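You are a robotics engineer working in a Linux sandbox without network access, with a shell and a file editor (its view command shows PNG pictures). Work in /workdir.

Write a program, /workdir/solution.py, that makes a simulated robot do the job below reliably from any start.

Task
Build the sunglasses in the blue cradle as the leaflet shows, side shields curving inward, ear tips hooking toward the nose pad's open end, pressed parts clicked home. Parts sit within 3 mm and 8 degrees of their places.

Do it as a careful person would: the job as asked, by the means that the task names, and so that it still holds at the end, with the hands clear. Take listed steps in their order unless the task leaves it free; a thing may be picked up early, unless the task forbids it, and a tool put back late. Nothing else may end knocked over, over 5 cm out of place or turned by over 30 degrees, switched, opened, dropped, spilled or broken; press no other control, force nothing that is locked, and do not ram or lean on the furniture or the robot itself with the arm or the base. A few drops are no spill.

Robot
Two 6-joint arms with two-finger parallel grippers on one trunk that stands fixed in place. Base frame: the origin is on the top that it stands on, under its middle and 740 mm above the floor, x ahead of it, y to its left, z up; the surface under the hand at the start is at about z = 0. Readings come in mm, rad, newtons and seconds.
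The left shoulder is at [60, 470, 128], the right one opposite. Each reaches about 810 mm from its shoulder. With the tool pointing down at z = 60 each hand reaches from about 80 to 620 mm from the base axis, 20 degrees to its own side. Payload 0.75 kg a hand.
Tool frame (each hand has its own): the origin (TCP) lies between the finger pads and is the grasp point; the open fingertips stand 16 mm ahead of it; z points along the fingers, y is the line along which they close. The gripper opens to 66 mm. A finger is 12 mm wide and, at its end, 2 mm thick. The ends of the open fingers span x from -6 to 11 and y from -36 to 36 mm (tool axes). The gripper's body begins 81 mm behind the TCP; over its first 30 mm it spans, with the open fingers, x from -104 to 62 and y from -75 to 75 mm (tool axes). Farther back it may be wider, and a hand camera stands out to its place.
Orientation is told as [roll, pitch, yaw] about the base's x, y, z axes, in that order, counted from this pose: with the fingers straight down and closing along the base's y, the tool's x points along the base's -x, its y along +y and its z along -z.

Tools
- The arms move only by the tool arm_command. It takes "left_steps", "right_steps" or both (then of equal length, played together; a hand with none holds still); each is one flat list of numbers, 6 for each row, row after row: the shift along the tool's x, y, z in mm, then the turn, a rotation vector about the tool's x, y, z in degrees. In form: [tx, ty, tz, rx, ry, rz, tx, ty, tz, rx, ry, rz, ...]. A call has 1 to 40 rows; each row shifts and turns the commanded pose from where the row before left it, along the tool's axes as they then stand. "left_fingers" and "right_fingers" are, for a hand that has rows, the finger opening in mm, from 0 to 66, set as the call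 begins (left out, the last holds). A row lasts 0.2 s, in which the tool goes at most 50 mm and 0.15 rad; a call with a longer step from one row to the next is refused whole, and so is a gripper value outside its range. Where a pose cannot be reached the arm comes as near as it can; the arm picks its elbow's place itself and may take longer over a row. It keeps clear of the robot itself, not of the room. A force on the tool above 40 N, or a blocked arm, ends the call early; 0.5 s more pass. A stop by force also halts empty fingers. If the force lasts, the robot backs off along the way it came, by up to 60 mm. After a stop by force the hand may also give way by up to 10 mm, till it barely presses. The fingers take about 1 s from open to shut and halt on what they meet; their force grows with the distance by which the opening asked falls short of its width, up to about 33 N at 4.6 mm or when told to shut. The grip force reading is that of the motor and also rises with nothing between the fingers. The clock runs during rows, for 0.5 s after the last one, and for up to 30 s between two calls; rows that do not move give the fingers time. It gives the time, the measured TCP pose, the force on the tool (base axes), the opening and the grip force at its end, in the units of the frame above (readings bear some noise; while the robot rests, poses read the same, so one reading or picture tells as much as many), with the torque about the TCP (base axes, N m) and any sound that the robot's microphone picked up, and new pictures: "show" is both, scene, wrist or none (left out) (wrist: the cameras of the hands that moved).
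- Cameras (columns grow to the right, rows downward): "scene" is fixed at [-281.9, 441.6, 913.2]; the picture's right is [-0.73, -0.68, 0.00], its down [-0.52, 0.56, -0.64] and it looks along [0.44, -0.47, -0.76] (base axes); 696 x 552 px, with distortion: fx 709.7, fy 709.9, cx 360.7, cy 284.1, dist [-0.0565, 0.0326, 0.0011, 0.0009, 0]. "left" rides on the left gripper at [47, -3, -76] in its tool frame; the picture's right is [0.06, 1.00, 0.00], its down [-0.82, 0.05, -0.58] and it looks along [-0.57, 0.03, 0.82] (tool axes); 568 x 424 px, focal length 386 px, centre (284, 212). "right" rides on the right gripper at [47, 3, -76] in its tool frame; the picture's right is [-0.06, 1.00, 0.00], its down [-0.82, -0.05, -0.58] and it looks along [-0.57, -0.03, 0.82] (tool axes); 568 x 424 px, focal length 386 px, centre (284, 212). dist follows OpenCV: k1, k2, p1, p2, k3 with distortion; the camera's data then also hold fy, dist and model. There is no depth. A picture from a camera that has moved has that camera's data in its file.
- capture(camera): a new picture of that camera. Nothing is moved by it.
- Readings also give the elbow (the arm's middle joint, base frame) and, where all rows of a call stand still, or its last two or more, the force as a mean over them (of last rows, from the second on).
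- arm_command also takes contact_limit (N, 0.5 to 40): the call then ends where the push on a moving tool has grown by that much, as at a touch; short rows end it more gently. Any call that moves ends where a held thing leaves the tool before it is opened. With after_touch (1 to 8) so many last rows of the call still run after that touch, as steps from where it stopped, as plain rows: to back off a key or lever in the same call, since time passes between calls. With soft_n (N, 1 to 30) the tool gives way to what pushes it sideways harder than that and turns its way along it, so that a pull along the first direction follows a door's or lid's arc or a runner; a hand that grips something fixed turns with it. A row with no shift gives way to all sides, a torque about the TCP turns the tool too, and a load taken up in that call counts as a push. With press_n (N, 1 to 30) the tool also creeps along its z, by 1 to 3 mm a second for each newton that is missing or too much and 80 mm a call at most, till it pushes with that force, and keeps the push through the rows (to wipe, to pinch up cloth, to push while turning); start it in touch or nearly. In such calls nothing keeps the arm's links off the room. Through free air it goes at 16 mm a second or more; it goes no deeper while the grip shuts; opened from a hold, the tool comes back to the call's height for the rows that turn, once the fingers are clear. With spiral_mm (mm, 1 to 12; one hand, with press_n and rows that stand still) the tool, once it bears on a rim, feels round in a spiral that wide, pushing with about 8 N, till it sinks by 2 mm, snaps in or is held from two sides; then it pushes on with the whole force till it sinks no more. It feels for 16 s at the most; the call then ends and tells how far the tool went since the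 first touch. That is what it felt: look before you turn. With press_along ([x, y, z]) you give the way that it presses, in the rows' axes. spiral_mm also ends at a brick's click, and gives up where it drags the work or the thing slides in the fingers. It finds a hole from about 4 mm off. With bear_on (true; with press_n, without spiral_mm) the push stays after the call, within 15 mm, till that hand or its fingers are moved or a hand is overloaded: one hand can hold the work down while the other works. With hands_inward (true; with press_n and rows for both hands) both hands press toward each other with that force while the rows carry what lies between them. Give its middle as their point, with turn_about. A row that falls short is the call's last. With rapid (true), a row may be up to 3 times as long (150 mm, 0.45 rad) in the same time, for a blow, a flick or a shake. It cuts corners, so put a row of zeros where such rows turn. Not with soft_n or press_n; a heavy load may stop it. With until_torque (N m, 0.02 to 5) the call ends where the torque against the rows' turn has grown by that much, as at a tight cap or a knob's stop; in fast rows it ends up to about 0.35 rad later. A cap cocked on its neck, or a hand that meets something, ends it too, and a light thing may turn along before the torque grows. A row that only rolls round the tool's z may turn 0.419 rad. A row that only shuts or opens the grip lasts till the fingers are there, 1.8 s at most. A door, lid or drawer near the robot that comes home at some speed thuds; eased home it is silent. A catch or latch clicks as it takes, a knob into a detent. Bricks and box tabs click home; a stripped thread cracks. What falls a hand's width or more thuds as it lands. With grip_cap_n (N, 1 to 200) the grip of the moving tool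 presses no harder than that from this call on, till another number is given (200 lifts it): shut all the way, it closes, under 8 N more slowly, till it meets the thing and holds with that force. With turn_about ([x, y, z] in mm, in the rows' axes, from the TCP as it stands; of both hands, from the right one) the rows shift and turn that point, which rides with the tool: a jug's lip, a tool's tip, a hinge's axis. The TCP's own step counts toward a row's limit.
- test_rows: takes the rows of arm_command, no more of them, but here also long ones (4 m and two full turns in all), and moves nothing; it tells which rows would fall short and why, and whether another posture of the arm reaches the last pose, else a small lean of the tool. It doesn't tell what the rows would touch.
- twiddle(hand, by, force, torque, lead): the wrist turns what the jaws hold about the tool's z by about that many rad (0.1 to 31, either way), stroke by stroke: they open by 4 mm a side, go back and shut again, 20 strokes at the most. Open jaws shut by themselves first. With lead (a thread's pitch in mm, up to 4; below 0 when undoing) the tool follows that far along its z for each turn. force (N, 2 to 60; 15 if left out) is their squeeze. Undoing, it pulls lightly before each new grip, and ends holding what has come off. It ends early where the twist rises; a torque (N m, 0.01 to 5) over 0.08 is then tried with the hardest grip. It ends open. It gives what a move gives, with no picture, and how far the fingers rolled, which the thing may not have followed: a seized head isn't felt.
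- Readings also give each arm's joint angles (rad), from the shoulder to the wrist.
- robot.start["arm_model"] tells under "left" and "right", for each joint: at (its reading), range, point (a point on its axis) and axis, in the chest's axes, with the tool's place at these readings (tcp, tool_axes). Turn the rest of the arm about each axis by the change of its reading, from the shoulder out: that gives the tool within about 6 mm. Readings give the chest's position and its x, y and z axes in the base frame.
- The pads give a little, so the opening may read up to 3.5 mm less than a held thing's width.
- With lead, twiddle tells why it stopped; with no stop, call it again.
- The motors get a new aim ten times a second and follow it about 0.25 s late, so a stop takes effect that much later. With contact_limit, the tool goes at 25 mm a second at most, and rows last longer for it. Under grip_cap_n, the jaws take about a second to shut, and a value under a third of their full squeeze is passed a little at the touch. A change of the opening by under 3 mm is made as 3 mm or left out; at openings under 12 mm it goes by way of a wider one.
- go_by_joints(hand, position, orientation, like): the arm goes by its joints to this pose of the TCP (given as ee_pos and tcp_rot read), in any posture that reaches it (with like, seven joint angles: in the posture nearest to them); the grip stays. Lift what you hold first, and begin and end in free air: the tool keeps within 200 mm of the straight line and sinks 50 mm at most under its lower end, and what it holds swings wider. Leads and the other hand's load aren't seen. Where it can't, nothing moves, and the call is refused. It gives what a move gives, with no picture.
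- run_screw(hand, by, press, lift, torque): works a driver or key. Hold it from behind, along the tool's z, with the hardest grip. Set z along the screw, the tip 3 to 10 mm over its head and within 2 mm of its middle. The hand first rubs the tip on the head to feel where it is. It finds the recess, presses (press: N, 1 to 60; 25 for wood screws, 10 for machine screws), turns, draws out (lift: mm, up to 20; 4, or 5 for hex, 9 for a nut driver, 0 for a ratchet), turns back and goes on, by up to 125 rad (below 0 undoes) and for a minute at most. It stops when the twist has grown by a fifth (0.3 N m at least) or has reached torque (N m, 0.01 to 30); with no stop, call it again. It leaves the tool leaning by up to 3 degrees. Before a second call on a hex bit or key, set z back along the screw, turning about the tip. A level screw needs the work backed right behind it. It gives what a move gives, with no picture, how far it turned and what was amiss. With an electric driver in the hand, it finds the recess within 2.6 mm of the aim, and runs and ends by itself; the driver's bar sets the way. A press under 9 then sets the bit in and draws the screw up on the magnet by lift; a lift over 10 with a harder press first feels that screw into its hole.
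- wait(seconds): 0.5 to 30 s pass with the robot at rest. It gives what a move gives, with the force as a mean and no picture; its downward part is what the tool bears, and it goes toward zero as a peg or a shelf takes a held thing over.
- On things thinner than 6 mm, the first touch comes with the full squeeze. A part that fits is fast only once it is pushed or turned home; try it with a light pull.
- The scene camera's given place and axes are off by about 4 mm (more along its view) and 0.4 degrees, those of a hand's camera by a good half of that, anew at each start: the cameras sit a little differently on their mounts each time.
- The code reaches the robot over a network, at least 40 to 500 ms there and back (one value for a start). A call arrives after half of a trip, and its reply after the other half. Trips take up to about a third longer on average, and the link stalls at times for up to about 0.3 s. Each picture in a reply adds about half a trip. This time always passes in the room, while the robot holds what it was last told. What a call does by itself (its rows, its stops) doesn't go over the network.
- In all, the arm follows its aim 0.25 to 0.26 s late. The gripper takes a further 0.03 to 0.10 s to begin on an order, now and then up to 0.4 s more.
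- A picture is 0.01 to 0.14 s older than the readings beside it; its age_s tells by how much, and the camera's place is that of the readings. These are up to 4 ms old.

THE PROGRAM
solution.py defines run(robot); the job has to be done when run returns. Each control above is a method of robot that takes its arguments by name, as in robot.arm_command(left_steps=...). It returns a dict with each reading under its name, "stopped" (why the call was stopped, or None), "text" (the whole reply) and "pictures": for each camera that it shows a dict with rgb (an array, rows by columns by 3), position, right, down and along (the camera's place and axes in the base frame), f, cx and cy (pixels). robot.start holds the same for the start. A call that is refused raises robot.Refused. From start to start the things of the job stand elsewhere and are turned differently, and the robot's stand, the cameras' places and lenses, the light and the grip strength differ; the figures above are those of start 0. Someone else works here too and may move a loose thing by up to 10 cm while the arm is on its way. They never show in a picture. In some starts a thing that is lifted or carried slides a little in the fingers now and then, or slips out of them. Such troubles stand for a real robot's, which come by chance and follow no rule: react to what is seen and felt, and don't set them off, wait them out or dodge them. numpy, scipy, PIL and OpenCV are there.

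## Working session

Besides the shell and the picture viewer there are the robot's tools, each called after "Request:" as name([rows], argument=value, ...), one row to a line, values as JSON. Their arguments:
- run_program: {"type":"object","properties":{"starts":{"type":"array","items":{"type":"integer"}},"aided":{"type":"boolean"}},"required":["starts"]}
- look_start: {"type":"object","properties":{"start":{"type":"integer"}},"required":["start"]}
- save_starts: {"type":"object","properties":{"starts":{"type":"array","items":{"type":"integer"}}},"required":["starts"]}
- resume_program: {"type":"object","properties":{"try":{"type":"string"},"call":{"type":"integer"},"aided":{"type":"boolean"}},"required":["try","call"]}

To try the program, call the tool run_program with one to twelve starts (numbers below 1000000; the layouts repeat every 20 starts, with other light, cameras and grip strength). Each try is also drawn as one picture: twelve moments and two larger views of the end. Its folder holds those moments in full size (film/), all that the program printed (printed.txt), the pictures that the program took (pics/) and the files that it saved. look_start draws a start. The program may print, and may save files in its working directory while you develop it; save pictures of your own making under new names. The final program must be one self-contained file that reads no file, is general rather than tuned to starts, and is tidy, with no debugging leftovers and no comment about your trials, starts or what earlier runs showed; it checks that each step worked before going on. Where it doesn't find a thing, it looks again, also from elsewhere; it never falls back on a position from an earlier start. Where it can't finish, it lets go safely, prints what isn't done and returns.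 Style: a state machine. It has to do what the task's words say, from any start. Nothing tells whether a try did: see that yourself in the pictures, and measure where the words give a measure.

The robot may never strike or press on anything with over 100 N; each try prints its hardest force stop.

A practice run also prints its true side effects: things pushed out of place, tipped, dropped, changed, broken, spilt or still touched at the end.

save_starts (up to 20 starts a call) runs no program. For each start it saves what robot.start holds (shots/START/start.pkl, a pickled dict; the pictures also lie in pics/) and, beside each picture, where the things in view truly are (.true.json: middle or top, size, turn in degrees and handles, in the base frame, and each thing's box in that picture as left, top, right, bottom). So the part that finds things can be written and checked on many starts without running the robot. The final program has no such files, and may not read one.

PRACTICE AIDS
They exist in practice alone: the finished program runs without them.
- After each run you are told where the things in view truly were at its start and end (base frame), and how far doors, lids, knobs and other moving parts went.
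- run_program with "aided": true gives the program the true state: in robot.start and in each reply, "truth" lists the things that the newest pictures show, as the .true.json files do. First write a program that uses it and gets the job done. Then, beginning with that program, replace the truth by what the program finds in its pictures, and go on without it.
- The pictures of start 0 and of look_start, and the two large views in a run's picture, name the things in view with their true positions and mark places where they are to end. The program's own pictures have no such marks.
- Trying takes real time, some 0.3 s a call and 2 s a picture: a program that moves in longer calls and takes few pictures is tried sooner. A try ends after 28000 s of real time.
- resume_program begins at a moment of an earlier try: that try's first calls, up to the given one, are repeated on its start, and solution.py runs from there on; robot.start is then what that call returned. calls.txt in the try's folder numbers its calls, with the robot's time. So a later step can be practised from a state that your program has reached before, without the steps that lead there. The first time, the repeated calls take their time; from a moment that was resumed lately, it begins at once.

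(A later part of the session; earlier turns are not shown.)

```bash
cd /workdir && cat src/f_job.py dev/trace.py
```

```text
# ---------------------------------------------------------------- the state machine

MOST_TROUBLES = 10          # for one part, before the job is given up
FIRM = 31.0                 # N: the press that clicks a part home
VIEWS = [((185, 90), 350, 35), ((185, 270), 350, 35), ((400, 100), 400, 0), ((170, 60), 260, 12), ((440, 400), 380, 0)]
SLIDES = [(0.4, 0.5, 0.8, 0.03, 0.02, 0.03), (3, 0.5, 4, 0.04, 0.2, 0.04), (7, 0.5, 9, 0.05, 0.45, 0.05)]
FEELERS = [(0, 0), (0.7, 0), (-0.7, 0), (0, 0.6), (0, -0.6), (1.4, 0), (-1.4, 0)]    # mm beside a mouth, in turn


def upright_spread(placed, point, spreads, across=Y):
    """The spread of a part's pose about a point: along two level axes, the second near across, and up."""
    forth = unit(np.cross(across, Z))
    return spread_about(spreads, inverse(placed) @ pose(np.c_[forth, np.cross(Z, forth), Z], point))


class Job:
    """Each state is a method that gives the next state. A Trouble in any of them leads to recover."""

    def __init__(self, robot):
        self.world = World(robot)
        self.part, self.plan, self.gripped = self.world.parts[0], None, None
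        self.surveys, self.overview = 0, []

    def run(self):
        state = self.survey
        while state:
            try:
                state = state()
            except Trouble as trouble:
                print(f'{self.part.name}: {trouble}')
                self.part.troubles += 1
                state = self.recover if self.part.troubles < MOST_TROUBLES + 3 else None
        missing = [part.name for part in self.world.parts if not part.done]
        print('Not done: ' + ', '.join(missing) if missing else 'The sunglasses are built.')

    # -------- finding

    def survey(self):
        """Looks over the table with each hand in turn, from other places each time."""
        world, random, pictures = self.world, np.random.default_rng(self.surveys), []
        self.surveys, self.overview, world.board_found = self.surveys + 1, [], False
        world.park(reversed(world.arms))
        for arm in reversed(world.arms):
            if not world.held(arm):
                arm.grip(66)
            for (x, y), distance, pitch in VIEWS:
                strays = random.uniform(-1, 1, (6, 3)) * (40, 50, 0.5) * (self.surveys > 1)
                tools = (looking_at((x + dx, y * arm.side + dy, 0), distance, yaw, pitch * DEG) for dx, dy, yaw in strays)
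                for tool in [tool for tool in tools if world.stands_free(arm, tool)][:1]:
                    world.travel(arm, tool)
                    pictures.append(self.find_board(arm))
            world.park([arm])
        if sum(picture.shows_board for picture in pictures) < 4:
            world.board_found = False
            raise Trouble('the board is not seen')
        world.see_room(pictures)
        self.overview = pictures
        return self.carry if self.holder() else self.find

    def find_board(self, arm):
        """One picture of the survey; the board is sought in all of it if it is not where it was."""
        world, picture = self.world, arm.picture()
        if not arm.seated and not world.held(arm):
            arm.seated = world.calibration.see_fingers(picture)
        if self.surveys > 1 or world.board_found:
            world.take_in(picture)
        if not picture.shows_board and not world.board_found:
            world.calibration.place_board(guess_board(picture, arm.tool() @ world.calibration.mount(arm.side)))
            world.take_in(picture)
        world.board_found |= picture.shows_board
        return picture

    def find(self):
        """Takes a close look at what the survey shows of the parts that are missing."""
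        world = self.world
        for part in world.parts:
            if part.carrier is None:
                points = sightings(part.kind.shape, [world.view(picture) for picture in self.overview])
                any(self.identify(part, point) for point in points[:5])
        self.overview = []
        if self.part.carrier is None:
            raise Trouble('it is not found')
        return self.survey if self.surveys < 2 and not all(part.carrier for part in world.parts) else self.choose

    def circle(self, point, count):
        """Yields an arm again and again, each time with its camera on a point from another side."""
        world = self.world
        arm, tools = world.lookouts(point, 0.7 * self.part.troubles)
        world.park(other for other in world.arms if other is not arm)
        arm.grip(66)
        for tool in tools[:count]:
            world.travel(arm, tool)
            yield arm

    def identify(self, part, point):
        """Finds how a part lies near a point, from as many sides as it takes to be sure."""
        world, shape, pictures, placed = self.world, part.kind.shape, [], None
        part.carrier = None
        for arm in self.circle(point, 5):
            pictures.append(world.look(arm))
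            if len(pictures) > 1:
                views = [world.view(picture) for picture in pictures]
                near = [seen for seen in sightings(shape, views) if size(seen - point) < 35]
                middle = near[0] if near else point
                placed, lead = recognise(shape, middle, world.floors(middle), views)
                if lead > 0.12 if placed is not None else len(pictures) > 1 + bool(near):
                    break
        if placed is not None:
            part.ride(world.board, placed)
        return placed is not None

    def sight(self, arm, part, spreads, point=None):
        """Takes a picture and finds a part that stands still in it, near where it is thought to be."""
        view, placed = self.world.view(self.world.look(arm), part), part.placed
        point = apply(placed, part.kind.shape.middle) if point is None else point
        return track(part.kind.shape, placed, upright_spread(placed, point, spreads), view)

    # -------- taking

    def choose(self):
        """Turns to the next part of the leaflet and plans how to move it."""
        world = self.world
        waiting = [part for part in world.parts if not part.done]
        if not waiting:
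            return self.finish
        part = self.part = waiting[0]
        if part.carrier is None:
            return self.survey
        for twin in waiting[1:] * (not part.troubles):
            if twin.kind is part.kind and twin.carrier and twin.placed[1, 3] > part.placed[1, 3]:
                (part.carrier, part.local), (twin.carrier, twin.local) = ((twin.carrier, twin.local),
                                                                          (part.carrier, part.local))
        world.park(world.arms)
        self.plan = world.plan(part, part.placed, world.picks(part, part.placed))
        if not self.plan:
            part.carrier = None
            raise Trouble('there is no way to grip it')
        return self.pick

    def pick(self):
        """Comes down on the part with open fingers, watching it, and grips it."""
        world, part, arm, grasp = self.world, self.part, self.plan.arm, self.plan.grasp
        way, opening = way_in(part.placed @ grasp.hand), world.access(arm, part, part.placed, grasp)[1]

        def hand(height):
            return shift(-height * way) @ part.placed @ grasp.hand

        misses, part.misses = part.misses, (*part.misses, (arm, hand(0)[:3, :3]))
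        arm.grip(opening)
        hover = world.headroom(arm, hand(0), opening, world.scene(arm), way=way)
        world.travel(arm, hand(hover + 10))
        arm.reach(hand(hover))
        for height in (hover, 16):
            arm.lower(hand(height), way=way, near=4)
            placed = self.sight(arm, part, [2, 2, 0.3, 0.03, 0.03, 0.05])
            if placed is not None:
                part.ride(world.board, placed)
            elif height < hover or in_view(arm, apply(part.placed, grasp.pinch.middle)):
                part.carrier = None
                raise Trouble('it is not where it was')
        if arm.lower(hand(0), way=way, stride=5) > 2:
            raise Trouble('the fingers met something on the way down')
        arm.grip(0, 8 if part.kind.soft else 200)
        if not self.grips():
            arm.grip(opening)
            raise Trouble('the fingers did not close on it')
        part.misses = misses
        return self.lift

    def grips(self):
        width = self.plan.grasp.pinch.width
        return (0.6 * width if self.part.kind.soft else width - 3.5) < self.plan.arm.gap < width + 1.5

    def holder(self):
        return self.plan.arm if self.plan and self.part.carrier == self.plan.arm.tool else None

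    def lift(self):
        """Measures the part in the fingers while its height is known, and lifts it clear."""
        world, part, arm, pinch = self.world, self.part, self.plan.arm, self.plan.grasp.pinch
        part.ride(arm.tool, part.placed)
        part.local = self.gripped = between_pads(part.local, pinch)
        self.watch(self.world.look(arm), [1.5, 0.5, 0.4, 0.03, 0.04, 0.03])
        self.gripped = part.local
        world.calibration.after_contact(0.5)
        self.withdraw(arm)
        if not self.grips() or not self.watch(world.look(arm)):
            raise Trouble('it is not seen in the fingers')
        return self.carry

    def watch(self, picture, spreads=SLIDES[0]):
        """Finds the held part in a picture: as it was gripped, or else slid in the fingers."""
        part, arm = self.part, self.plan.arm
        shape, view, tool = part.kind.shape, self.world.view(picture, part), arm.tool()
        guess, best, pinch = tool @ self.gripped, -1, self.plan.grasp.pinch
        if part.kind.soft:
            shape = shape.squashed(pinch.middle, pinch.axis, min(arm.gap / pinch.width, 1))
        for widths, enough in zip((spreads, *SLIDES[1:]), (0.8, 0.4, 0)):
            spread = upright_spread(guess, apply(tool, FINGERTIP), widths, tool[:3, 1])
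            placed = track(shape, guess, spread, view)
            if placed is not None and (fit := agreement(shape, placed, [view], 1.5)) > best + 0.15:
                part.ride(arm.tool, without_depth(shape, placed, guess, spread, view) if part.kind.soft else placed)
                best, self.gripped = fit, self.gripped if widths is spreads else part.local
            if best > enough:
                break
        return best >= 0

    def withdraw(self, arm):
        """Takes a hand straight up until it is clear of all things, or as far as it can."""
        world, tool = self.world, arm.tool()
        hand = arm, tool, arm.gap if world.held(arm) else 66, world.scene(arm), world.held(arm)
        if world.room(*hand) < CLEAR:
            arm.rise(world.headroom(*hand) or max(height for height in range(10, 90, 10) if height == 10
                                                  or world.strain(arm, shift(0, 0, height) @ tool) < np.inf))

    # -------- carrying and fitting

    def carry(self):
        """Takes the held part above where it is to go; plans anew if it sits otherwise than planned."""
        world, part, arm = self.world, self.part, self.plan.arm
        slid = to_twist(part.local @ self.plan.grasp.hand)
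        if size(slid[3:]) > 8 * DEG or size(apply(from_twist(slid), FINGERTIP) - FINGERTIP) > 4:
            grasp = Grasp(self.plan.grasp.pinch, inverse(part.local))
            self.plan = world.plan(part, None, [(arm, grasp, 0)]) or self.plan
        hover = world.headroom(arm, self.holding(0), arm.gap, world.scene(arm), world.held(arm)) or 60
        world.travel(arm, self.holding(hover + 10))
        arm.reach(self.holding(hover), part.local[:3, 3])
        return self.set_down if self.plan.symmetry is None else self.insert

    def holding(self, height, aside=(0, 0)):
        """The tool pose that has the held part so far above where it is to go."""
        part, plan = self.part, self.plan
        if plan.symmetry is None:
            return shift(*aside, height) @ plan.target @ inverse(part.local)
        place = self.world.frame() @ part.place
        if part.mate:
            top = apply(part.mate.placed, (0, 0, place[2, 3] + min(height, part.kind.lead) - part.mate.placed[2, 3]))
            place[:2, 3] = top[:2]
        return place @ shift(*aside, height) @ plan.symmetry @ inverse(part.local)

    def sight_mouth(self):
        """One picture that shows the held part together with what it goes on."""
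        world, mate = self.world, self.plan.symmetry is not None and self.part.mate
        picture = world.look(self.plan.arm)
        if not self.grips() or not self.watch(picture):
            raise Trouble('it is not seen in the fingers')
        if not picture.shows_board:
            world.board_found = False
            raise Trouble('the frame is not seen')
        if mate:
            seated = world.frame() @ mate.place
            spread = upright_spread(seated, seated[:3, 3], [0.3, 0.3, 0.2, 0.006, 0.006, 0.01])
            placed = track(mate.kind.shape, seated, spread, world.view(picture, mate))
            mate.ride(world.frame, seated if placed is None else placed)

    def sink(self, height, aside=(0, 0), **options):
        """Lowers the held part to a height above its place; gives the distance that is left."""
        return self.plan.arm.lower(self.holding(height, aside), self.part.local[:3, 3], **options)

    def insert(self):
        """Aims the part at its mouth, feels it in, and presses it home if that is done in the grip."""
        part, kind, arm = self.part, self.part.kind, self.plan.arm
        clicks = arm.clicks
        for aside in FEELERS:
            for above, near in ((16, 4), (5, 1.5)):
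                self.sink(kind.lead + above, aside, near=near)
                self.sight_mouth()
            self.sink(max(kind.lead + 1.5, kind.let_go), aside, stride=2)
            if self.sink(kind.entered, aside, stride=2.5) < 2.5:
                break
            arm.rise(kind.lead + 22 - (arm.error(self.holding(0)) @ -Z))
            self.world.calibration.after_contact(0.5)
        else:
            raise Trouble('it does not go in')
        if kind.seated_by == 'grip':
            self.sink(-4, aside, stride=2, press=FIRM, within=9)
            if arm.clicks == clicks:
                raise Trouble('it does not click')
        elif self.sink(kind.let_go, aside, stride=8, near=1) > 4:
            raise Trouble('it sticks on the way down')
        part.clicked = arm.clicks > clicks
        self.let_go(self.world.frame, self.world.frame() @ part.place)
        return self.check

    def let_go(self, carrier, placed):
        """Opens the fingers as wide as there is room, and withdraws."""
        world, part, arm, width = self.world, self.part, self.plan.arm, self.plan.grasp.pinch.width

        def room(opening):
            return min(world.room(arm, shift(0, 0, up) @ arm.tool(), opening, scene, enough=2) for up in (0, 10, 25))

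        part.ride(carrier, placed)
        scene = world.scene(arm, part)
        openings = [min(width + slack, 66) for slack in (24, 16, 11, 7)]
        arm.grip(next((opening for opening in openings if room(opening) > room(width) - 0.5), width + 5))
        world.calibration.after_contact()
        self.withdraw(arm)

    def set_down(self):
        """Puts the part on the mat, from where it can be gripped better."""
        part = self.part
        self.sink(14, near=4)
        self.sight_mouth()
        self.sink(bottom(part.kind.shape, self.plan.settled) - bottom(part.kind.shape, self.plan.target) - 0.5, stride=3)
        self.let_go(self.world.board, self.plan.settled)
        part.troubles += 1
        if part.troubles >= MOST_TROUBLES or not self.identify(part, apply(part.placed, part.kind.shape.middle)):
            raise Trouble('it does not lie as it was put down')
        return self.choose

    def check(self):
        """Looks whether the part is in its place, and goes on by what is still to do."""
        part = self.part
        middle = apply(self.world.frame() @ part.place, part.kind.shape.middle)
        if not part.clicked:
            if not any(map(self.sees_in_place, itertools.chain([self.plan.arm], self.circle(middle, 2)))):
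                self.identify(part, middle)
                raise Trouble('it is not in its place')
            if part.kind.seated_by == 'fingertips':
                return self.press
        part.done = True
        return self.choose

    def sees_in_place(self, arm):
        """Whether a new picture shows the part seated, or lying ready to be pressed home."""
        placed = self.sight(arm, self.part, [1, 1, 1.5, 0.05, 0.05, 0.04])
        if placed is None:
            return False
        away = to_twist(inverse(self.world.frame() @ self.part.place) @ placed)
        height, lean = (6, 12) if self.part.kind.seated_by == 'fingertips' else (2.5, 7)
        return size(away[:2]) < 2.5 and away[2] < height and size(away[3:]) < lean * DEG

    def press(self):
        """Clicks the part home with the shut fingertips."""
        world, part, arm = self.world, self.part, self.plan.arm
        top, clicks = part.kind.shape.vertices[:, 2].max(), arm.clicks
        yaws = [pose(tool_rotation(yaw)) @ shift(-FINGERTIP) for yaw in np.arange(0, 360, 15) * DEG]

        def hand(turned, height):
            return shift(apply(world.frame() @ part.place, (0, 0, top + height))) @ turned

        turned = min(yaws, key=lambda turned: world.strain(arm, hand(turned, 0))
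                     + size(turn_vector(arm.tool()[:3, :3].T @ turned[:3, :3]))
                     + 20 * (world.room(arm, hand(turned, 0), 0, world.scene(arm, part), enough=3) < 2))
        arm.grip(0)
        hover = world.headroom(arm, hand(turned, 0), 0, world.scene(arm)) or 60
        world.travel(arm, hand(turned, hover + 10))
        arm.reach(hand(turned, hover))
        arm.lower(hand(turned, 12), near=4)
        world.look(arm)
        arm.lower(hand(turned, 4), stride=5, near=1.5)
        arm.lower(hand(turned, -5), stride=2, press=FIRM, within=11)
        part.clicked = arm.clicks > clicks
        world.calibration.after_contact()
        self.withdraw(arm)
        if not part.clicked:
            arm.grip(66)
            part.troubles += 1
            if part.troubles >= MOST_TROUBLES:
                raise Trouble('it does not click')
        return self.check

    # -------- trouble, and the end

    def recover(self):
        """Frees the hands, sees whether the part is still held, and picks up the job from there."""
        world, part = self.world, self.part
        if self.holder() and not self.grips():
            part.carrier = None
        for arm in world.arms:
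            with contextlib.suppress(Trouble):
                self.withdraw(arm)
        if part.troubles >= MOST_TROUBLES:
            return self.finish
        if not world.board_found:
            return self.survey
        return self.carry if self.holder() else self.find if self.overview else self.choose

    def finish(self):
        """Puts down what is still held and takes the hands away."""
        world, part, arm = self.world, self.part, self.holder()
        if arm:
            shape, placed = part.kind.shape, part.placed
            spot = min((spot for _, spot in world.free_spots(part)), key=lambda spot: size(spot - placed[:3, 3]))
            target = shift(*(spot - apply(placed, shape.middle))[:2], spot[2] - bottom(shape, placed)) @ placed
            self.plan = Plan(arm, self.plan.grasp, target, 0)
            world.travel(arm, self.holding(120))
            self.sink(0)
            self.let_go(world.board, target)
        world.park(world.arms)


def in_view(arm, point):
    """Whether a point is well inside the picture of a hand's camera."""
    return angle(apply(inverse(arm.tool() @ MOUNTS[arm.side]), point), Z) < 24 * DEG


def between_pads(local, pinch):
    """A part's pose in the tool once the fingers have squared and centred it."""
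    axis, middle = local[:3, :3] @ pinch.axis, apply(local, pinch.middle)
    squared = turned_about(middle, turn_vector(turn_between(axis, np.sign(axis[1]) * Y))) @ local
    return shift(0, -middle[1], 0) @ squared


def run(robot):
    Job(robot).run()


# ================= development wrapper (not part of the final program)
import builtins,re,time,pickle,traceback
_log=open('log.txt','w',buffering=1); np.set_printoptions(precision=2,suppress=True,linewidth=250)
def log(*a): builtins.print(re.sub(r'\[ ','[',re.sub(' +',' ',' '.join(map(str,a)))),file=_log)
def print(*a): builtins.print(*a); log('!!',*a)
class D: job=None; n=0; calls=0; view=None; fits=[]; steps=False; save=True
def tw(m): return to_twist(m)*[1,1,1,57.3,57.3,57.3]
def wrap(owner,name,before=None,after=None):
    f=getattr(owner,name) if owner else globals()[name]
    @functools.wraps(f)
    def g(*a,**k):
        if before: before(*a,**k)
        r=f(*a,**k)
        if after: after(r,*a,**k)
        return r
    setattr(owner,name,g) if owner else globals().__setitem__(name,g)
def draw(pic,scene,name,ks):
    im=cv2.resize(np.ascontiguousarray(pic.rgb),None,fx=2,fy=2,interpolation=cv2.INTER_CUBIC)
    for k in ks:
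        e=pic.edges(scene,k)
        for p,o in zip(pic.project(apply(scene[k][1],e.points)),e.outline):
            cv2.circle(im,tuple(int(v) for v in ((p+.5)*2-.5)*16),12,(255,0,255) if o else (0,255,0),-1,cv2.LINE_AA,4)
    cv2.imwrite(name+'.jpg',im[::-1,::-1,::-1],[1,88])
def now(): return max(a.reply['time_s'] for a in D.job.world.arms)
def _state(name):
    def b(self): D.job=self; log(f'== {name} [{self.part.name}] t={now():.0f} call={D.calls} cpu={time.process_time():.0f} wall={time.strftime("%H:%M:%S")}')
    return b
for _n in 'survey find choose pick lift carry insert set_down check press recover finish'.split(): wrap(Job,_n,_state(_n))
def _call(r,a,control,**k):
    extra=[l for l in a.reply['text'].split('\n') if not l.startswith(('left','right','chest','time_s','picture','hardest','stops so'))]
    if extra and not k.get('show'): log('   reply',extra)
def _count(a,control,**k): D.calls+=1
wrap(Arm,'call',_count,_call)
_c=Arm.call
def _cc(a,control,**k):
    try: _c(a,control,**k)
    except Trouble: _call(None,a,control); log('   joints',backward(a.side,a.reading),'gap',a.gap,'F',a.force); raise
Arm.call=_cc
def _pic(p,a): D.n+=1; p.n=D.n; D.truth=a.reply.get('truth')
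wrap(Arm,'picture',None,_pic)
def _fb(r,c,p,st,h,search): p.tries=getattr(p,'tries',[])+[(search,round(float(r[0]),2),r[1])]
wrap(Calibration,'fit_board',None,_fb)
def _take(p,w,_):
    log(f' pic {p.n} {"L" if p.side>0 else "R"}',p.shows_board,p.tries,'board',w.board()[:2,3],'%.1f'%tw(w.board())[5],'frame',tw(inverse(w.board())@w.frame())[[0,1,5]])
    if not p.shows_board or p.n<=10:
        v=w.view(p); draw(p,seen_from(v.camera,[(BOARD,w.board()),(FRAME,w.frame())]+v.others),f'o{p.n:03d}_board',[0,1])
wrap(World,'take_in',None,_take)
def _track(r,shape,guess,spread,view):
    w=D.job.world; p=view.picture; P=guess if r is None else r; p.k=getattr(p,'k',0)+1
    m=apply(P,shape.middle)-apply(guess,shape.middle)
    log(f'   track {shape.material}','NONE' if r is None else '','moved',m,turn_vector(P[:3,:3]@guess[:3,:3].T)*57.3,'at',apply(inverse(w.frame())@P,(0,0,0)),'out %.2f/%.2f filled %.2f'%(agreement(shape,P,[view]),agreement(shape,P,[view],1.5),Evidence(view,shape,guess,14).filled(P)))
    draw(p,seen_from(view.camera,[(shape,P)]+view.others),f'o{p.n:03d}_{p.k}{shape.material}',[0,2])
    if D.save: pickle.dump(dict(rgb=p.rgb,f=p.focal,c=p.centre,side=p.side,gap=p.gap,camera=view.camera,guess=guess,spread=spread,result=r,shape=key(shape),others=[(key(s),m) for s,m in view.others]),open(f't{p.n:03d}_{p.k}.pkl','wb'))
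def key(s):
    for n in 'BOARD FRAME TABLE LEAFLET STANDS GRIPPER LINK'.split():
        if s is globals()[n]: return n
    for k in (-1,1):
        if s is FINGERS[k]: return k
    return s.material
wrap(None,'track',None,_track)
def _rec(r,shape,middle,floors,views):
    P,lead=r; w=D.job.world
    log('   recognise',shape.material,floors,len(views),'lead %.2f'%lead,None if P is None else (apply(P,shape.middle),'tilt %.0f yaw %.0f'%(angle(P[:3,2],Z)/DEG,np.arctan2(P[1,0],P[0,0])/DEG)))
    if P is not None:
        for v in views: draw(v.picture,seen_from(v.camera,[(shape,P)]+v.others),f'o{v.picture.n:03d}_rec',[0])
wrap(None,'recognise',None,_rec)
wrap(None,'sightings',None,lambda r,s,v:log('   sightings',s.material,[p.round() for p in r[:5]]))
wrap(None,'find_leaflet',None,lambda r,p,v:(log('   leaflet',None if r is None else tw(r),D.job.world.edges),cv2.imwrite(f'map{D.n}.png',np.uint8(127+127*v))))
def _plan(pl,w,part,placed,picks):
    if pl is None: return log('   plan NONE')
    g=pl.grasp; a=(part.placed@g.hand); b=pl.target@g.hand
    log(f'   plan {pl.arm.name} pinch {g.pinch.axis} {g.pinch.width} tilt {angle(a[:3,2],-Z)/DEG:.0f}>{angle(b[:3,2],-Z)/DEG:.0f} cost {pl.cost:.1f}','REST' if pl.symmetry is None else '')
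wrap(World,'plan',None,_plan)
_lower=Arm.lower
def lower(a,tool,point=FINGERTIP,**k):
    c,go,rows=D.calls,Arm.go,[]
    def traced(self,aim): go(self,aim); rows.append('%.1f,%.1f,%.1f/%.0f'%(*self.error(tool,point),self.force[2]))
    Arm.go=traced
    try: r=_lower(a,tool,point,**k)
    finally: Arm.go=go
    log(f'   lower left {r:.1f} err',a.error(tool,point)[:2],'rot',turn_vector(tool[:3,:3]@a.tool()[:3,:3].T)*57.3,'n',D.calls-c,'F',a.force,'gap',a.gap)
    if k.get('stride',7)<=2.5 or r>k.get('near',.5)+.5: log('      steps',' '.join(rows))
    return r
Arm.lower=lower
_rise=Arm.rise
def rise(a,height):
    top,go,rows=shift(0,0,height)@a.tool(),Arm.go,[]
    def traced(self,aim): go(self,aim); rows.append(self.error(top))
    Arm.go=traced
    try: _rise(a,height)
    finally: Arm.go=go
    log(f'   rise {height:.0f} n {len(rows)} worst',np.abs(np.array(rows))[:,:2].max(0),'gap',a.gap)
Arm.rise=rise
wrap(Arm,'grip',None,lambda r,a,o,s=200:log(f'   grip {o} -> {a.gap}'))
wrap(World,'travel',None,lambda r,w,a,t:log(f'   travel {a.name} to',t[:3,3].round(),'err',a.error(t).round(1)))
wrap(Arm,'anchor',lambda a:log('   anchor lag',tw(inverse(a.reading)@a.aim)),lambda r,a:log('   anchored',not a.adrift,tw(inverse(a.reading)@a.aim)))
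_run=run
def run(robot):
    try: _run(robot)
    except Exception: log(traceback.format_exc()); raise
    log('end t',now(),'calls',D.calls,'pics',D.n,'cpu %.0f'%time.process_time())
```

```bash
cd /workdir && cat src/b_vision.py
```

```text
# ---------------------------------------------------------------- pictures and edges

def cast(scene, rays):
    """What each camera ray meets first in a list of (shape, pose in the camera):
    its depth, the index in the list, the material and the surface normal."""
    depth, normal = np.full(len(rays), 1e4), np.zeros((len(rays), 3))
    body, material = np.full(len(rays), -1), np.full(len(rays), -1)
    directions = rays / np.linalg.norm(rays, axis=1, keepdims=True)
    for index, (shape, placed) in enumerate(scene):
        origin, local = inverse(placed)[:3, 3], rays @ placed[:3, :3]
        centres = apply(placed, shape.centres)
        near = (directions @ centres.T) ** 2 >= (centres ** 2).sum(1) - shape.radii ** 2
        for solid in np.nonzero(near.any(0))[0]:
            chosen, planes = np.nonzero(near[:, solid])[0], shape.planes[solid]
            slope = local[chosen] @ planes[:, :3].T
            slope[np.abs(slope) < 1e-12] = 1e-12
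            reach = -(planes[:, :3] @ origin + planes[:, 3]) / slope
            entries = np.where(slope < 0, reach, -1e9)
            enter, leave = entries.max(1), np.where(slope > 0, reach, 1e9).min(1)
            hit = (enter <= leave) & (enter > 0) & (enter < depth[chosen])
            met = chosen[hit]
            depth[met], body[met], material[met] = enter[hit], index, shape.materials[solid]
            normal[met] = planes[entries[hit].argmax(1), :3] @ placed[:3, :3].T
    return depth, body, material, normal


@dataclass
class Edges:
    """Visible edge samples of a shape: points in its frame, their normals in the picture,
    and the materials to either side."""
    points: np.ndarray
    normals: np.ndarray
    materials: np.ndarray

    def where(self, chosen):
        return Edges(self.points[chosen], self.normals[chosen], self.materials[chosen])

    @property
    def outline(self):
        return self.materials[:, 0] != self.materials[:, 1]


class Picture:
    """A hand camera's picture, with the readings of that hand."""

    def __init__(self, data, side, reading, gap):
        self.rgb = np.asarray(data['rgb'])[..., :3]
        self.smooth = cv2.GaussianBlur(np.sqrt(self.rgb.astype(np.float32)), (0, 0), 0.7)
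        self.height, self.width = self.rgb.shape[:2]
        self.focal, self.centre = data['f'], np.array([data['cx'], data['cy']]) - 0.5
        self.side, self.reading, self.gap = side, reading, gap
        self.camera, self.shows_board = None, False         # the camera's pose on the board

    def project(self, points):
        return points[:, :2] / np.maximum(points[:, 2:], 1) * self.focal + self.centre

    def rays(self, pixels):
        return np.c_[(np.asarray(pixels) - self.centre) / self.focal, np.ones(len(pixels))]

    def contains(self, pixels, border=4):
        return ((pixels > border) & (pixels < (self.width - 1 - border, self.height - 1 - border))).all(1)

    def edges(self, scene, index):
        shape, placed = scene[index]
        points = apply(placed, shape.points)
        pixels = self.project(points)
        along = self.project(points + 0.1 * shape.tangents @ placed[:3, :3].T) - pixels
        length = np.linalg.norm(along, axis=1)
        seen = (points[:, 2] > 15) & self.contains(pixels) & (length * points[:, 2] > 0.025 * self.focal)
        own, depth, pixels = shape.points[seen], points[seen, 2], pixels[seen]
        normals = along[seen] @ [[0, 1], [-1, 0]] / length[seen, None]
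        probes = np.vstack([pixels + offset * normals for offset in (-0.3, 0.3, -2, 2)])
        met, body, material, facing = (a.reshape(4, len(own), *a.shape[1:]) for a in cast(scene, self.rays(probes)))
        visible = ((np.abs(met[:2] - depth) < 1.2) & (body[:2] == index)).any(0) & (met[:2].min(0) > depth - 1.2)
        marked = (material[0] != material[1]) | ((facing[0] * facing[1]).sum(1) < 0.8) | (np.abs(met[0] - met[1]) > 3)
        clean = (material[:2] == material[2:]).all(0)
        return Edges(own, normals, material[:2].T).where(visible & marked & clean)

    def contrasts(self, edges):
        """The direction in colour of the step across each edge; zero where that is not known."""
        step = np.sqrt(PALETTE[edges.materials[:, 1]]) - np.sqrt(PALETTE[edges.materials[:, 0]])
        length = np.linalg.norm(step, axis=1, keepdims=True)
        known = (length > 1.5) & (edges.materials >= 0).all(1, keepdims=True)
        return known * step / np.maximum(length, 1e-6)

    def match(self, edges, placed, radius):
        """How far along its normal the picture shows each edge, and how clearly (0 to 1)."""
        count = len(edges.points)
        if not count:
            return np.zeros(0), np.zeros(0)
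        pixels, normals = self.project(apply(placed, edges.points)), edges.normals
        steps = np.arange(-radius - 1, radius + 1.01, 0.5)
        profile = 0
        for aside in (-1, 0, 1):
            grid = (pixels + aside * normals @ [[0, 1], [-1, 0]])[:, None] + steps[:, None] * normals[:, None]
            profile = profile + cv2.remap(self.smooth, grid.astype(np.float32), None, cv2.INTER_LINEAR,
                                          borderMode=cv2.BORDER_REPLICATE) / 3
        slope, steps = profile[:, 2:] - profile[:, :-2], steps[1:-1]
        strength, contrast = np.linalg.norm(slope, axis=2), self.contrasts(edges)
        agrees = ((slope * contrast[:, None]).sum(2) > 0.3 * strength) | ~contrast.any(1)[:, None]
        peak = np.pad((strength[:, 1:-1] >= strength[:, :-2]) & (strength[:, 1:-1] > strength[:, 2:]), ((0, 0), (1, 1)))
        merit = peak * agrees * np.sqrt(strength) * np.exp(-0.5 * (steps / (0.8 * radius)) ** 2)
        rows, best = np.arange(count), np.clip(merit.argmax(1), 1, len(steps) - 2)
        before, top, after = (strength[rows, best + k] for k in (-1, 0, 1))
        fine = np.clip(0.5 * (before - after) / np.minimum(before - 2 * top + after, -1e-6), -0.5, 0.5)
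        return steps[best] + 0.5 * fine, (merit[rows, best] > 0) * np.clip((top - 0.08) / 0.6, 0, 1)

    def equations(self, edges, placed, radius, samples=50):
        """Normal equations for the twist, in the shape's own frame, that lays its edges on the picture's.
        Neighbouring samples err alike, so all together count as no more than so many samples."""
        if radius > 3:
            edges = edges.where(edges.outline)
        offsets, clarity = self.match(edges, placed, radius)
        points = apply(placed, edges.points)
        gradient = np.c_[edges.normals, -(edges.normals * points[:, :2]).sum(1) / points[:, 2]]
        gradient = (gradient * self.focal / points[:, 2:]) @ placed[:3, :3]
        jacobian = np.c_[gradient, np.cross(edges.points, gradient)]
        weight = clarity ** 2 / (1 + (3 * offsets / radius) ** 2) * np.where(edges.outline, 1, 0.4)
        weight *= min(1, samples / max(weight.sum(), 1)) / (0.25 * radius) ** 2
        return jacobian.T @ (weight[:, None] * jacobian), jacobian.T @ (weight * offsets)

    def agreement(self, edges, placed, within=1.0):
        """For each edge sample, whether the picture shows it in its place."""
        offsets, clarity = self.match(edges, placed, 2)
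        return (np.abs(offsets) < within) & (clarity > 0.1)

    def best_offset(self, edges, placed, reach, turns=(0,), scales=(1,)):
        """Searches the picture for an outline; gives the pixels where its samples fit best."""
        contrast = self.contrasts(edges).astype(np.float32)
        pixels = self.project(apply(placed, edges.points))
        slack, half = 20, int(reach) // 2
        border = 2 * (half + slack) + 2
        blurred = cv2.GaussianBlur(self.smooth, (0, 0), 2.0)
        dx, dy = (np.pad(cv2.Sobel(blurred, cv2.CV_32F, *order) / 8, ((border, border), (border, border), (0, 0)))
                  [::2, ::2] for order in ((1, 0), (0, 1)))
        useful = np.nonzero(contrast.any(1))[0]
        useful = useful[np.unique(np.round(pixels[useful] / 5), axis=0, return_index=True)[1]]
        if len(useful) < 6:
            return pixels
        maps = []
        for k in useful:
            u, v = np.round((pixels[k] + border) / 2).astype(int)
            window = np.s_[v - half - slack:v + half + slack + 1, u - half - slack:u + half + slack + 1]
            maps.append(np.clip((dx[window] * edges.normals[k, 0] + dy[window] * edges.normals[k, 1]) @ contrast[k],
                                -0.15, 0.35))
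        middle, best = pixels[useful].mean(0), (-np.inf, pixels)
        for rotation, scale in itertools.product(turns, scales):
            moved = (pixels - middle) @ turn(rotation * Z)[:2, :2].T * scale + middle
            starts = np.clip(np.round((moved - pixels)[useful] / 2).astype(int), -slack, slack) + slack
            total = sum(m[v:v + 2 * half + 1, u:u + 2 * half + 1] for m, (u, v) in zip(maps, starts))
            if total.max() > best[0]:
                row, column = np.unravel_index(total.argmax(), total.shape)
                best = total.max(), moved + 2 * (np.array([column, row]) - half)
        return best[1]

    def point_equations(self, own, placed, pixels, spread):
        """Normal equations for the twist that brings a shape's points to the given pixels."""
        points = apply(placed, own)
        matrix, vector = np.zeros((6, 6)), np.zeros(6)
        for axis in (0, 1):
            gradient = np.c_[np.tile(np.eye(2)[axis], (len(own), 1)), -points[:, axis] / points[:, 2]]
            gradient = (gradient * self.focal / points[:, 2:]) @ placed[:3, :3]
            jacobian = np.c_[gradient, np.cross(own, gradient)]
            matrix += jacobian.T @ jacobian
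            vector += jacobian.T @ (pixels - self.project(points))[:, axis]
        return matrix / (len(own) * spread ** 2), vector / (len(own) * spread ** 2)

    def silhouette(self, scene, scale=1.0, corner=(0, 0), extent=None):
        """The pixels that a scene covers, in a window of the picture drawn at a scale."""
        width, height = extent or (self.width, self.height)
        mask = np.zeros((height, width), np.uint8)
        for shape, placed in scene:
            for corners in shape.corners:
                points = apply(placed, corners)
                front, behind = points[points[:, 2] >= 5], points[points[:, 2] < 5]
                if len(front):
                    cuts = [a + (b - a) * (a[2] - 5) / (a[2] - b[2]) for a in front for b in behind]
                    pixels = (self.project(np.vstack([front, *cuts])) - corner + 0.5) * scale - 0.5
                    hull = cv2.convexHull(np.round(pixels * 8).astype(np.int32))
                    cv2.fillConvexPoly(mask, hull, 1, shift=3)
        return mask > 0


def seen_from(camera, scene):
    view = inverse(camera)
    return [(shape, view @ placed) for shape, placed in scene]


# ---------------------------------------------------------------- calibration

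class Calibration:
    """A Kalman filter over what the readings do not tell: for each arm the zeros of its joints,
    the seat of its camera and the play that is left, and the places of board and frame."""
    JOINTS, SEAT, PLAY = ({1: slice(k, k + 6), -1: slice(k + 18, k + 24)} for k in (0, 6, 12))
    BOARD, FRAME = slice(36, 42), slice(42, 48)
    PLAY_SPREAD = np.array([0.4, 0.4, 0.4, 0.004, 0.004, 0.003])
    BOARD_SPREAD = np.array([50, 50, 0.2, 1e-4, 1e-4, 0.2])

    def __init__(self):
        arm = np.r_[0.025, 0.02, 0.02, 0.05, 0.04, 0.04, 1.5, 1.5, 2.2, [0.005] * 3, self.PLAY_SPREAD]
        spread = np.r_[arm, arm, self.BOARD_SPREAD, 0.3, 0.3, 0.05, 1e-4, 1e-4, 0.005]
        self.state, self.covariance = np.zeros(48), np.diag(spread ** 2)
        self.origin = np.eye(4)
        self.posture = {}

    def tool(self, side, reading, state=None):
        """Where the tool truly is at a reading."""
        state = self.state if state is None else state
        return forward(side, backward(side, reading) + state[self.JOINTS[side]]) @ from_twist(state[self.PLAY[side]])

    def joints(self, side, tool):
        """The joint readings at which the tool truly has this pose."""
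        return backward(side, tool @ inverse(from_twist(self.state[self.PLAY[side]]))) - self.state[self.JOINTS[side]]

    def mount(self, side, state=None):
        return MOUNTS[side] @ from_twist((self.state if state is None else state)[self.SEAT[side]])

    def board(self, state=None):
        return self.origin @ from_twist((self.state if state is None else state)[self.BOARD])

    def frame(self, state=None):
        return self.board(state) @ from_twist((self.state if state is None else state)[self.FRAME])

    def loosen(self, block, spread):
        self.covariance[block, block] += np.diag(np.square(spread))

    def after_contact(self, slide=1.0):
        """A push may have shifted the board on the table and the frame in its cradle."""
        self.loosen(self.BOARD, [slide, slide, 0, 0, 0, slide / 200])
        self.loosen(self.FRAME, [0.3, 0.3, 0, 0, 0, 0.004])

    def moved(self, side, reading):
        """The play found in one posture says less about another, the more the two differ."""
        joints, block = backward(side, reading), self.PLAY[side]
        kept = 0.9 * np.exp(-size(joints - self.posture.get(side, joints)) / 0.5)
        self.posture[side] = joints
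        self.state[block] *= kept
        self.covariance[block] *= kept
        self.covariance[:, block] *= kept
        self.loosen(block, self.PLAY_SPREAD * np.sqrt(1 - kept ** 2))

    def in_camera(self, picture, state):
        """The poses of board, frame and tool in a picture's camera."""
        hand = inverse(self.mount(picture.side, state))
        view = hand @ inverse(self.tool(picture.side, picture.reading, state))
        return dict(board=view @ self.board(state), frame=view @ self.frame(state), hand=hand)

    def jacobians(self, picture, state):
        at = self.in_camera(picture, state)
        result = {name: np.zeros((6, 48)) for name in at}
        for k in np.r_[self.JOINTS[picture.side], self.SEAT[picture.side], self.PLAY[picture.side], 36:48]:
            nudged = self.in_camera(picture, state + 1e-4 * np.eye(48)[k])
            for name in at:
                result[name][:, k] = to_twist(inverse(at[name]) @ nudged[name]) / 1e-4
        return result

    def solve(self, state, jacobians, equations):
        """One Gauss-Newton step from state, for equations given as (carrier, matrix, vector)."""
        information = np.linalg.inv(self.covariance)
        vector = information @ (self.state - state)
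        for name, matrix, part in equations:
            information = information + jacobians[name].T @ matrix @ jacobians[name]
            vector = vector + jacobians[name].T @ part
        covariance = np.linalg.inv(information)
        return state + covariance @ vector, (covariance + covariance.T) / 2

    def see_fingers(self, picture):
        """Finds the camera's seat from the outline of the open fingers."""
        state = self.state
        jacobians = self.jacobians(picture, state)
        for radius in (0, 6, 4, 3, 2, 2):
            hand = self.in_camera(picture, state)['hand']
            scene = fingers_at(hand, picture.gap)
            found = [picture.edges(scene, k) for k in (0, 1)]
            edges = Edges(np.vstack([e.points + [0, s * picture.gap / 2, 0] for e, s in zip(found, (-1, 1))]),
                          np.vstack([e.normals for e in found]), np.vstack([e.materials for e in found]))
            edges = edges.where(edges.outline)
            edges.materials[edges.materials < 0] = MATERIALS.index('mat')
            if radius:
                equations = picture.equations(edges, hand, radius, 20)
            else:
                pixels = picture.best_offset(edges, hand, 24, scales=(0.96, 0.98, 1, 1.02, 1.04))
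                equations = picture.point_equations(edges.points, hand, pixels, 1.0)
            state, covariance = self.solve(state, jacobians, [('hand', *equations)])
        fits = picture.agreement(edges, self.in_camera(picture, state)['hand']).mean() > 0.7
        if fits:
            self.state, self.covariance = state, covariance
        return fits

    def fit_board(self, picture, standing, held, search):
        """Fits the edges of board and frame, first searching so many pixels around. Gives the share
        of their outline that then agrees, its number of samples, the state and the covariance."""
        state, names = self.state, ('board', 'frame')
        for radius in ((0, 8, 6, 4, 3, 2, 2) if search else (5, 3, 2, 2)):
            at = self.in_camera(picture, state)
            if radius not in (2, 4, 6):
                scene = [(BOARD, at['board']), (FRAME, at['frame']), *fingers_at(at['hand'], picture.gap),
                         *seen_from(inverse(at['board']), standing), *seen_from(inverse(at['hand']), held)]
                edges = {name: picture.edges(scene, k) for k, name in enumerate(names)}
                jacobians = self.jacobians(picture, state)
                if sum(e.outline.sum() for e in edges.values()) < 20:
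                    return 0.0, 0, self.state, self.covariance
            if radius:
                equations = [(name, *picture.equations(edges[name], at[name], radius)) for name in names]
            else:
                both = Edges(*(np.vstack([getattr(e, field) for e in edges.values()])
                               for field in ('points', 'normals', 'materials')))
                pixels = picture.best_offset(both, at['board'], search, np.arange(-4, 5, 2) * DEG * search / 50,
                                             1 + np.array([-0.04, 0, 0.04]) * search / 50)
                equations = [('board', *picture.point_equations(both.points, at['board'], pixels, 1.0))]
            state, covariance = self.solve(state, jacobians, equations)
        at = self.in_camera(picture, state)
        agreed = np.hstack([picture.agreement(e.where(e.outline), at[name]) for name, e in edges.items()])
        return agreed.mean(), len(agreed), state, covariance

    def see_board(self, picture, standing, held):
        """Takes a picture into the filter, given what stands around (poses on the board) and what the
        hand holds (poses in the tool). Searches wider, and lets the board have slid, only where it must."""
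        self.moved(picture.side, picture.reading)
        before, best = self.covariance, (0.55, None)
        for search, slide, doubt in ((0, 0, 0), (24, 0, 0.05), (50, 6, 0.12)):
            self.covariance = before.copy()
            self.loosen(self.BOARD, [slide, slide, 0, 0, 0, slide / 200])
            share, count, *estimate = self.fit_board(picture, standing, held, search)
            if share - doubt > best[0]:
                best = share - doubt, estimate
            if not count or best[0] > 0.75:
                break
        self.state, self.covariance = best[1] or (self.state, before)
        picture.shows_board = best[1] is not None
        picture.camera = inverse(self.in_camera(picture, self.state)['board'])

    def place_board(self, placed):
        """Forgets where the board was and starts from a guess."""
        self.origin, self.state[self.BOARD] = placed, 0
        self.covariance[self.BOARD], self.covariance[:, self.BOARD] = 0, 0
        self.loosen(self.BOARD, self.BOARD_SPREAD)
```

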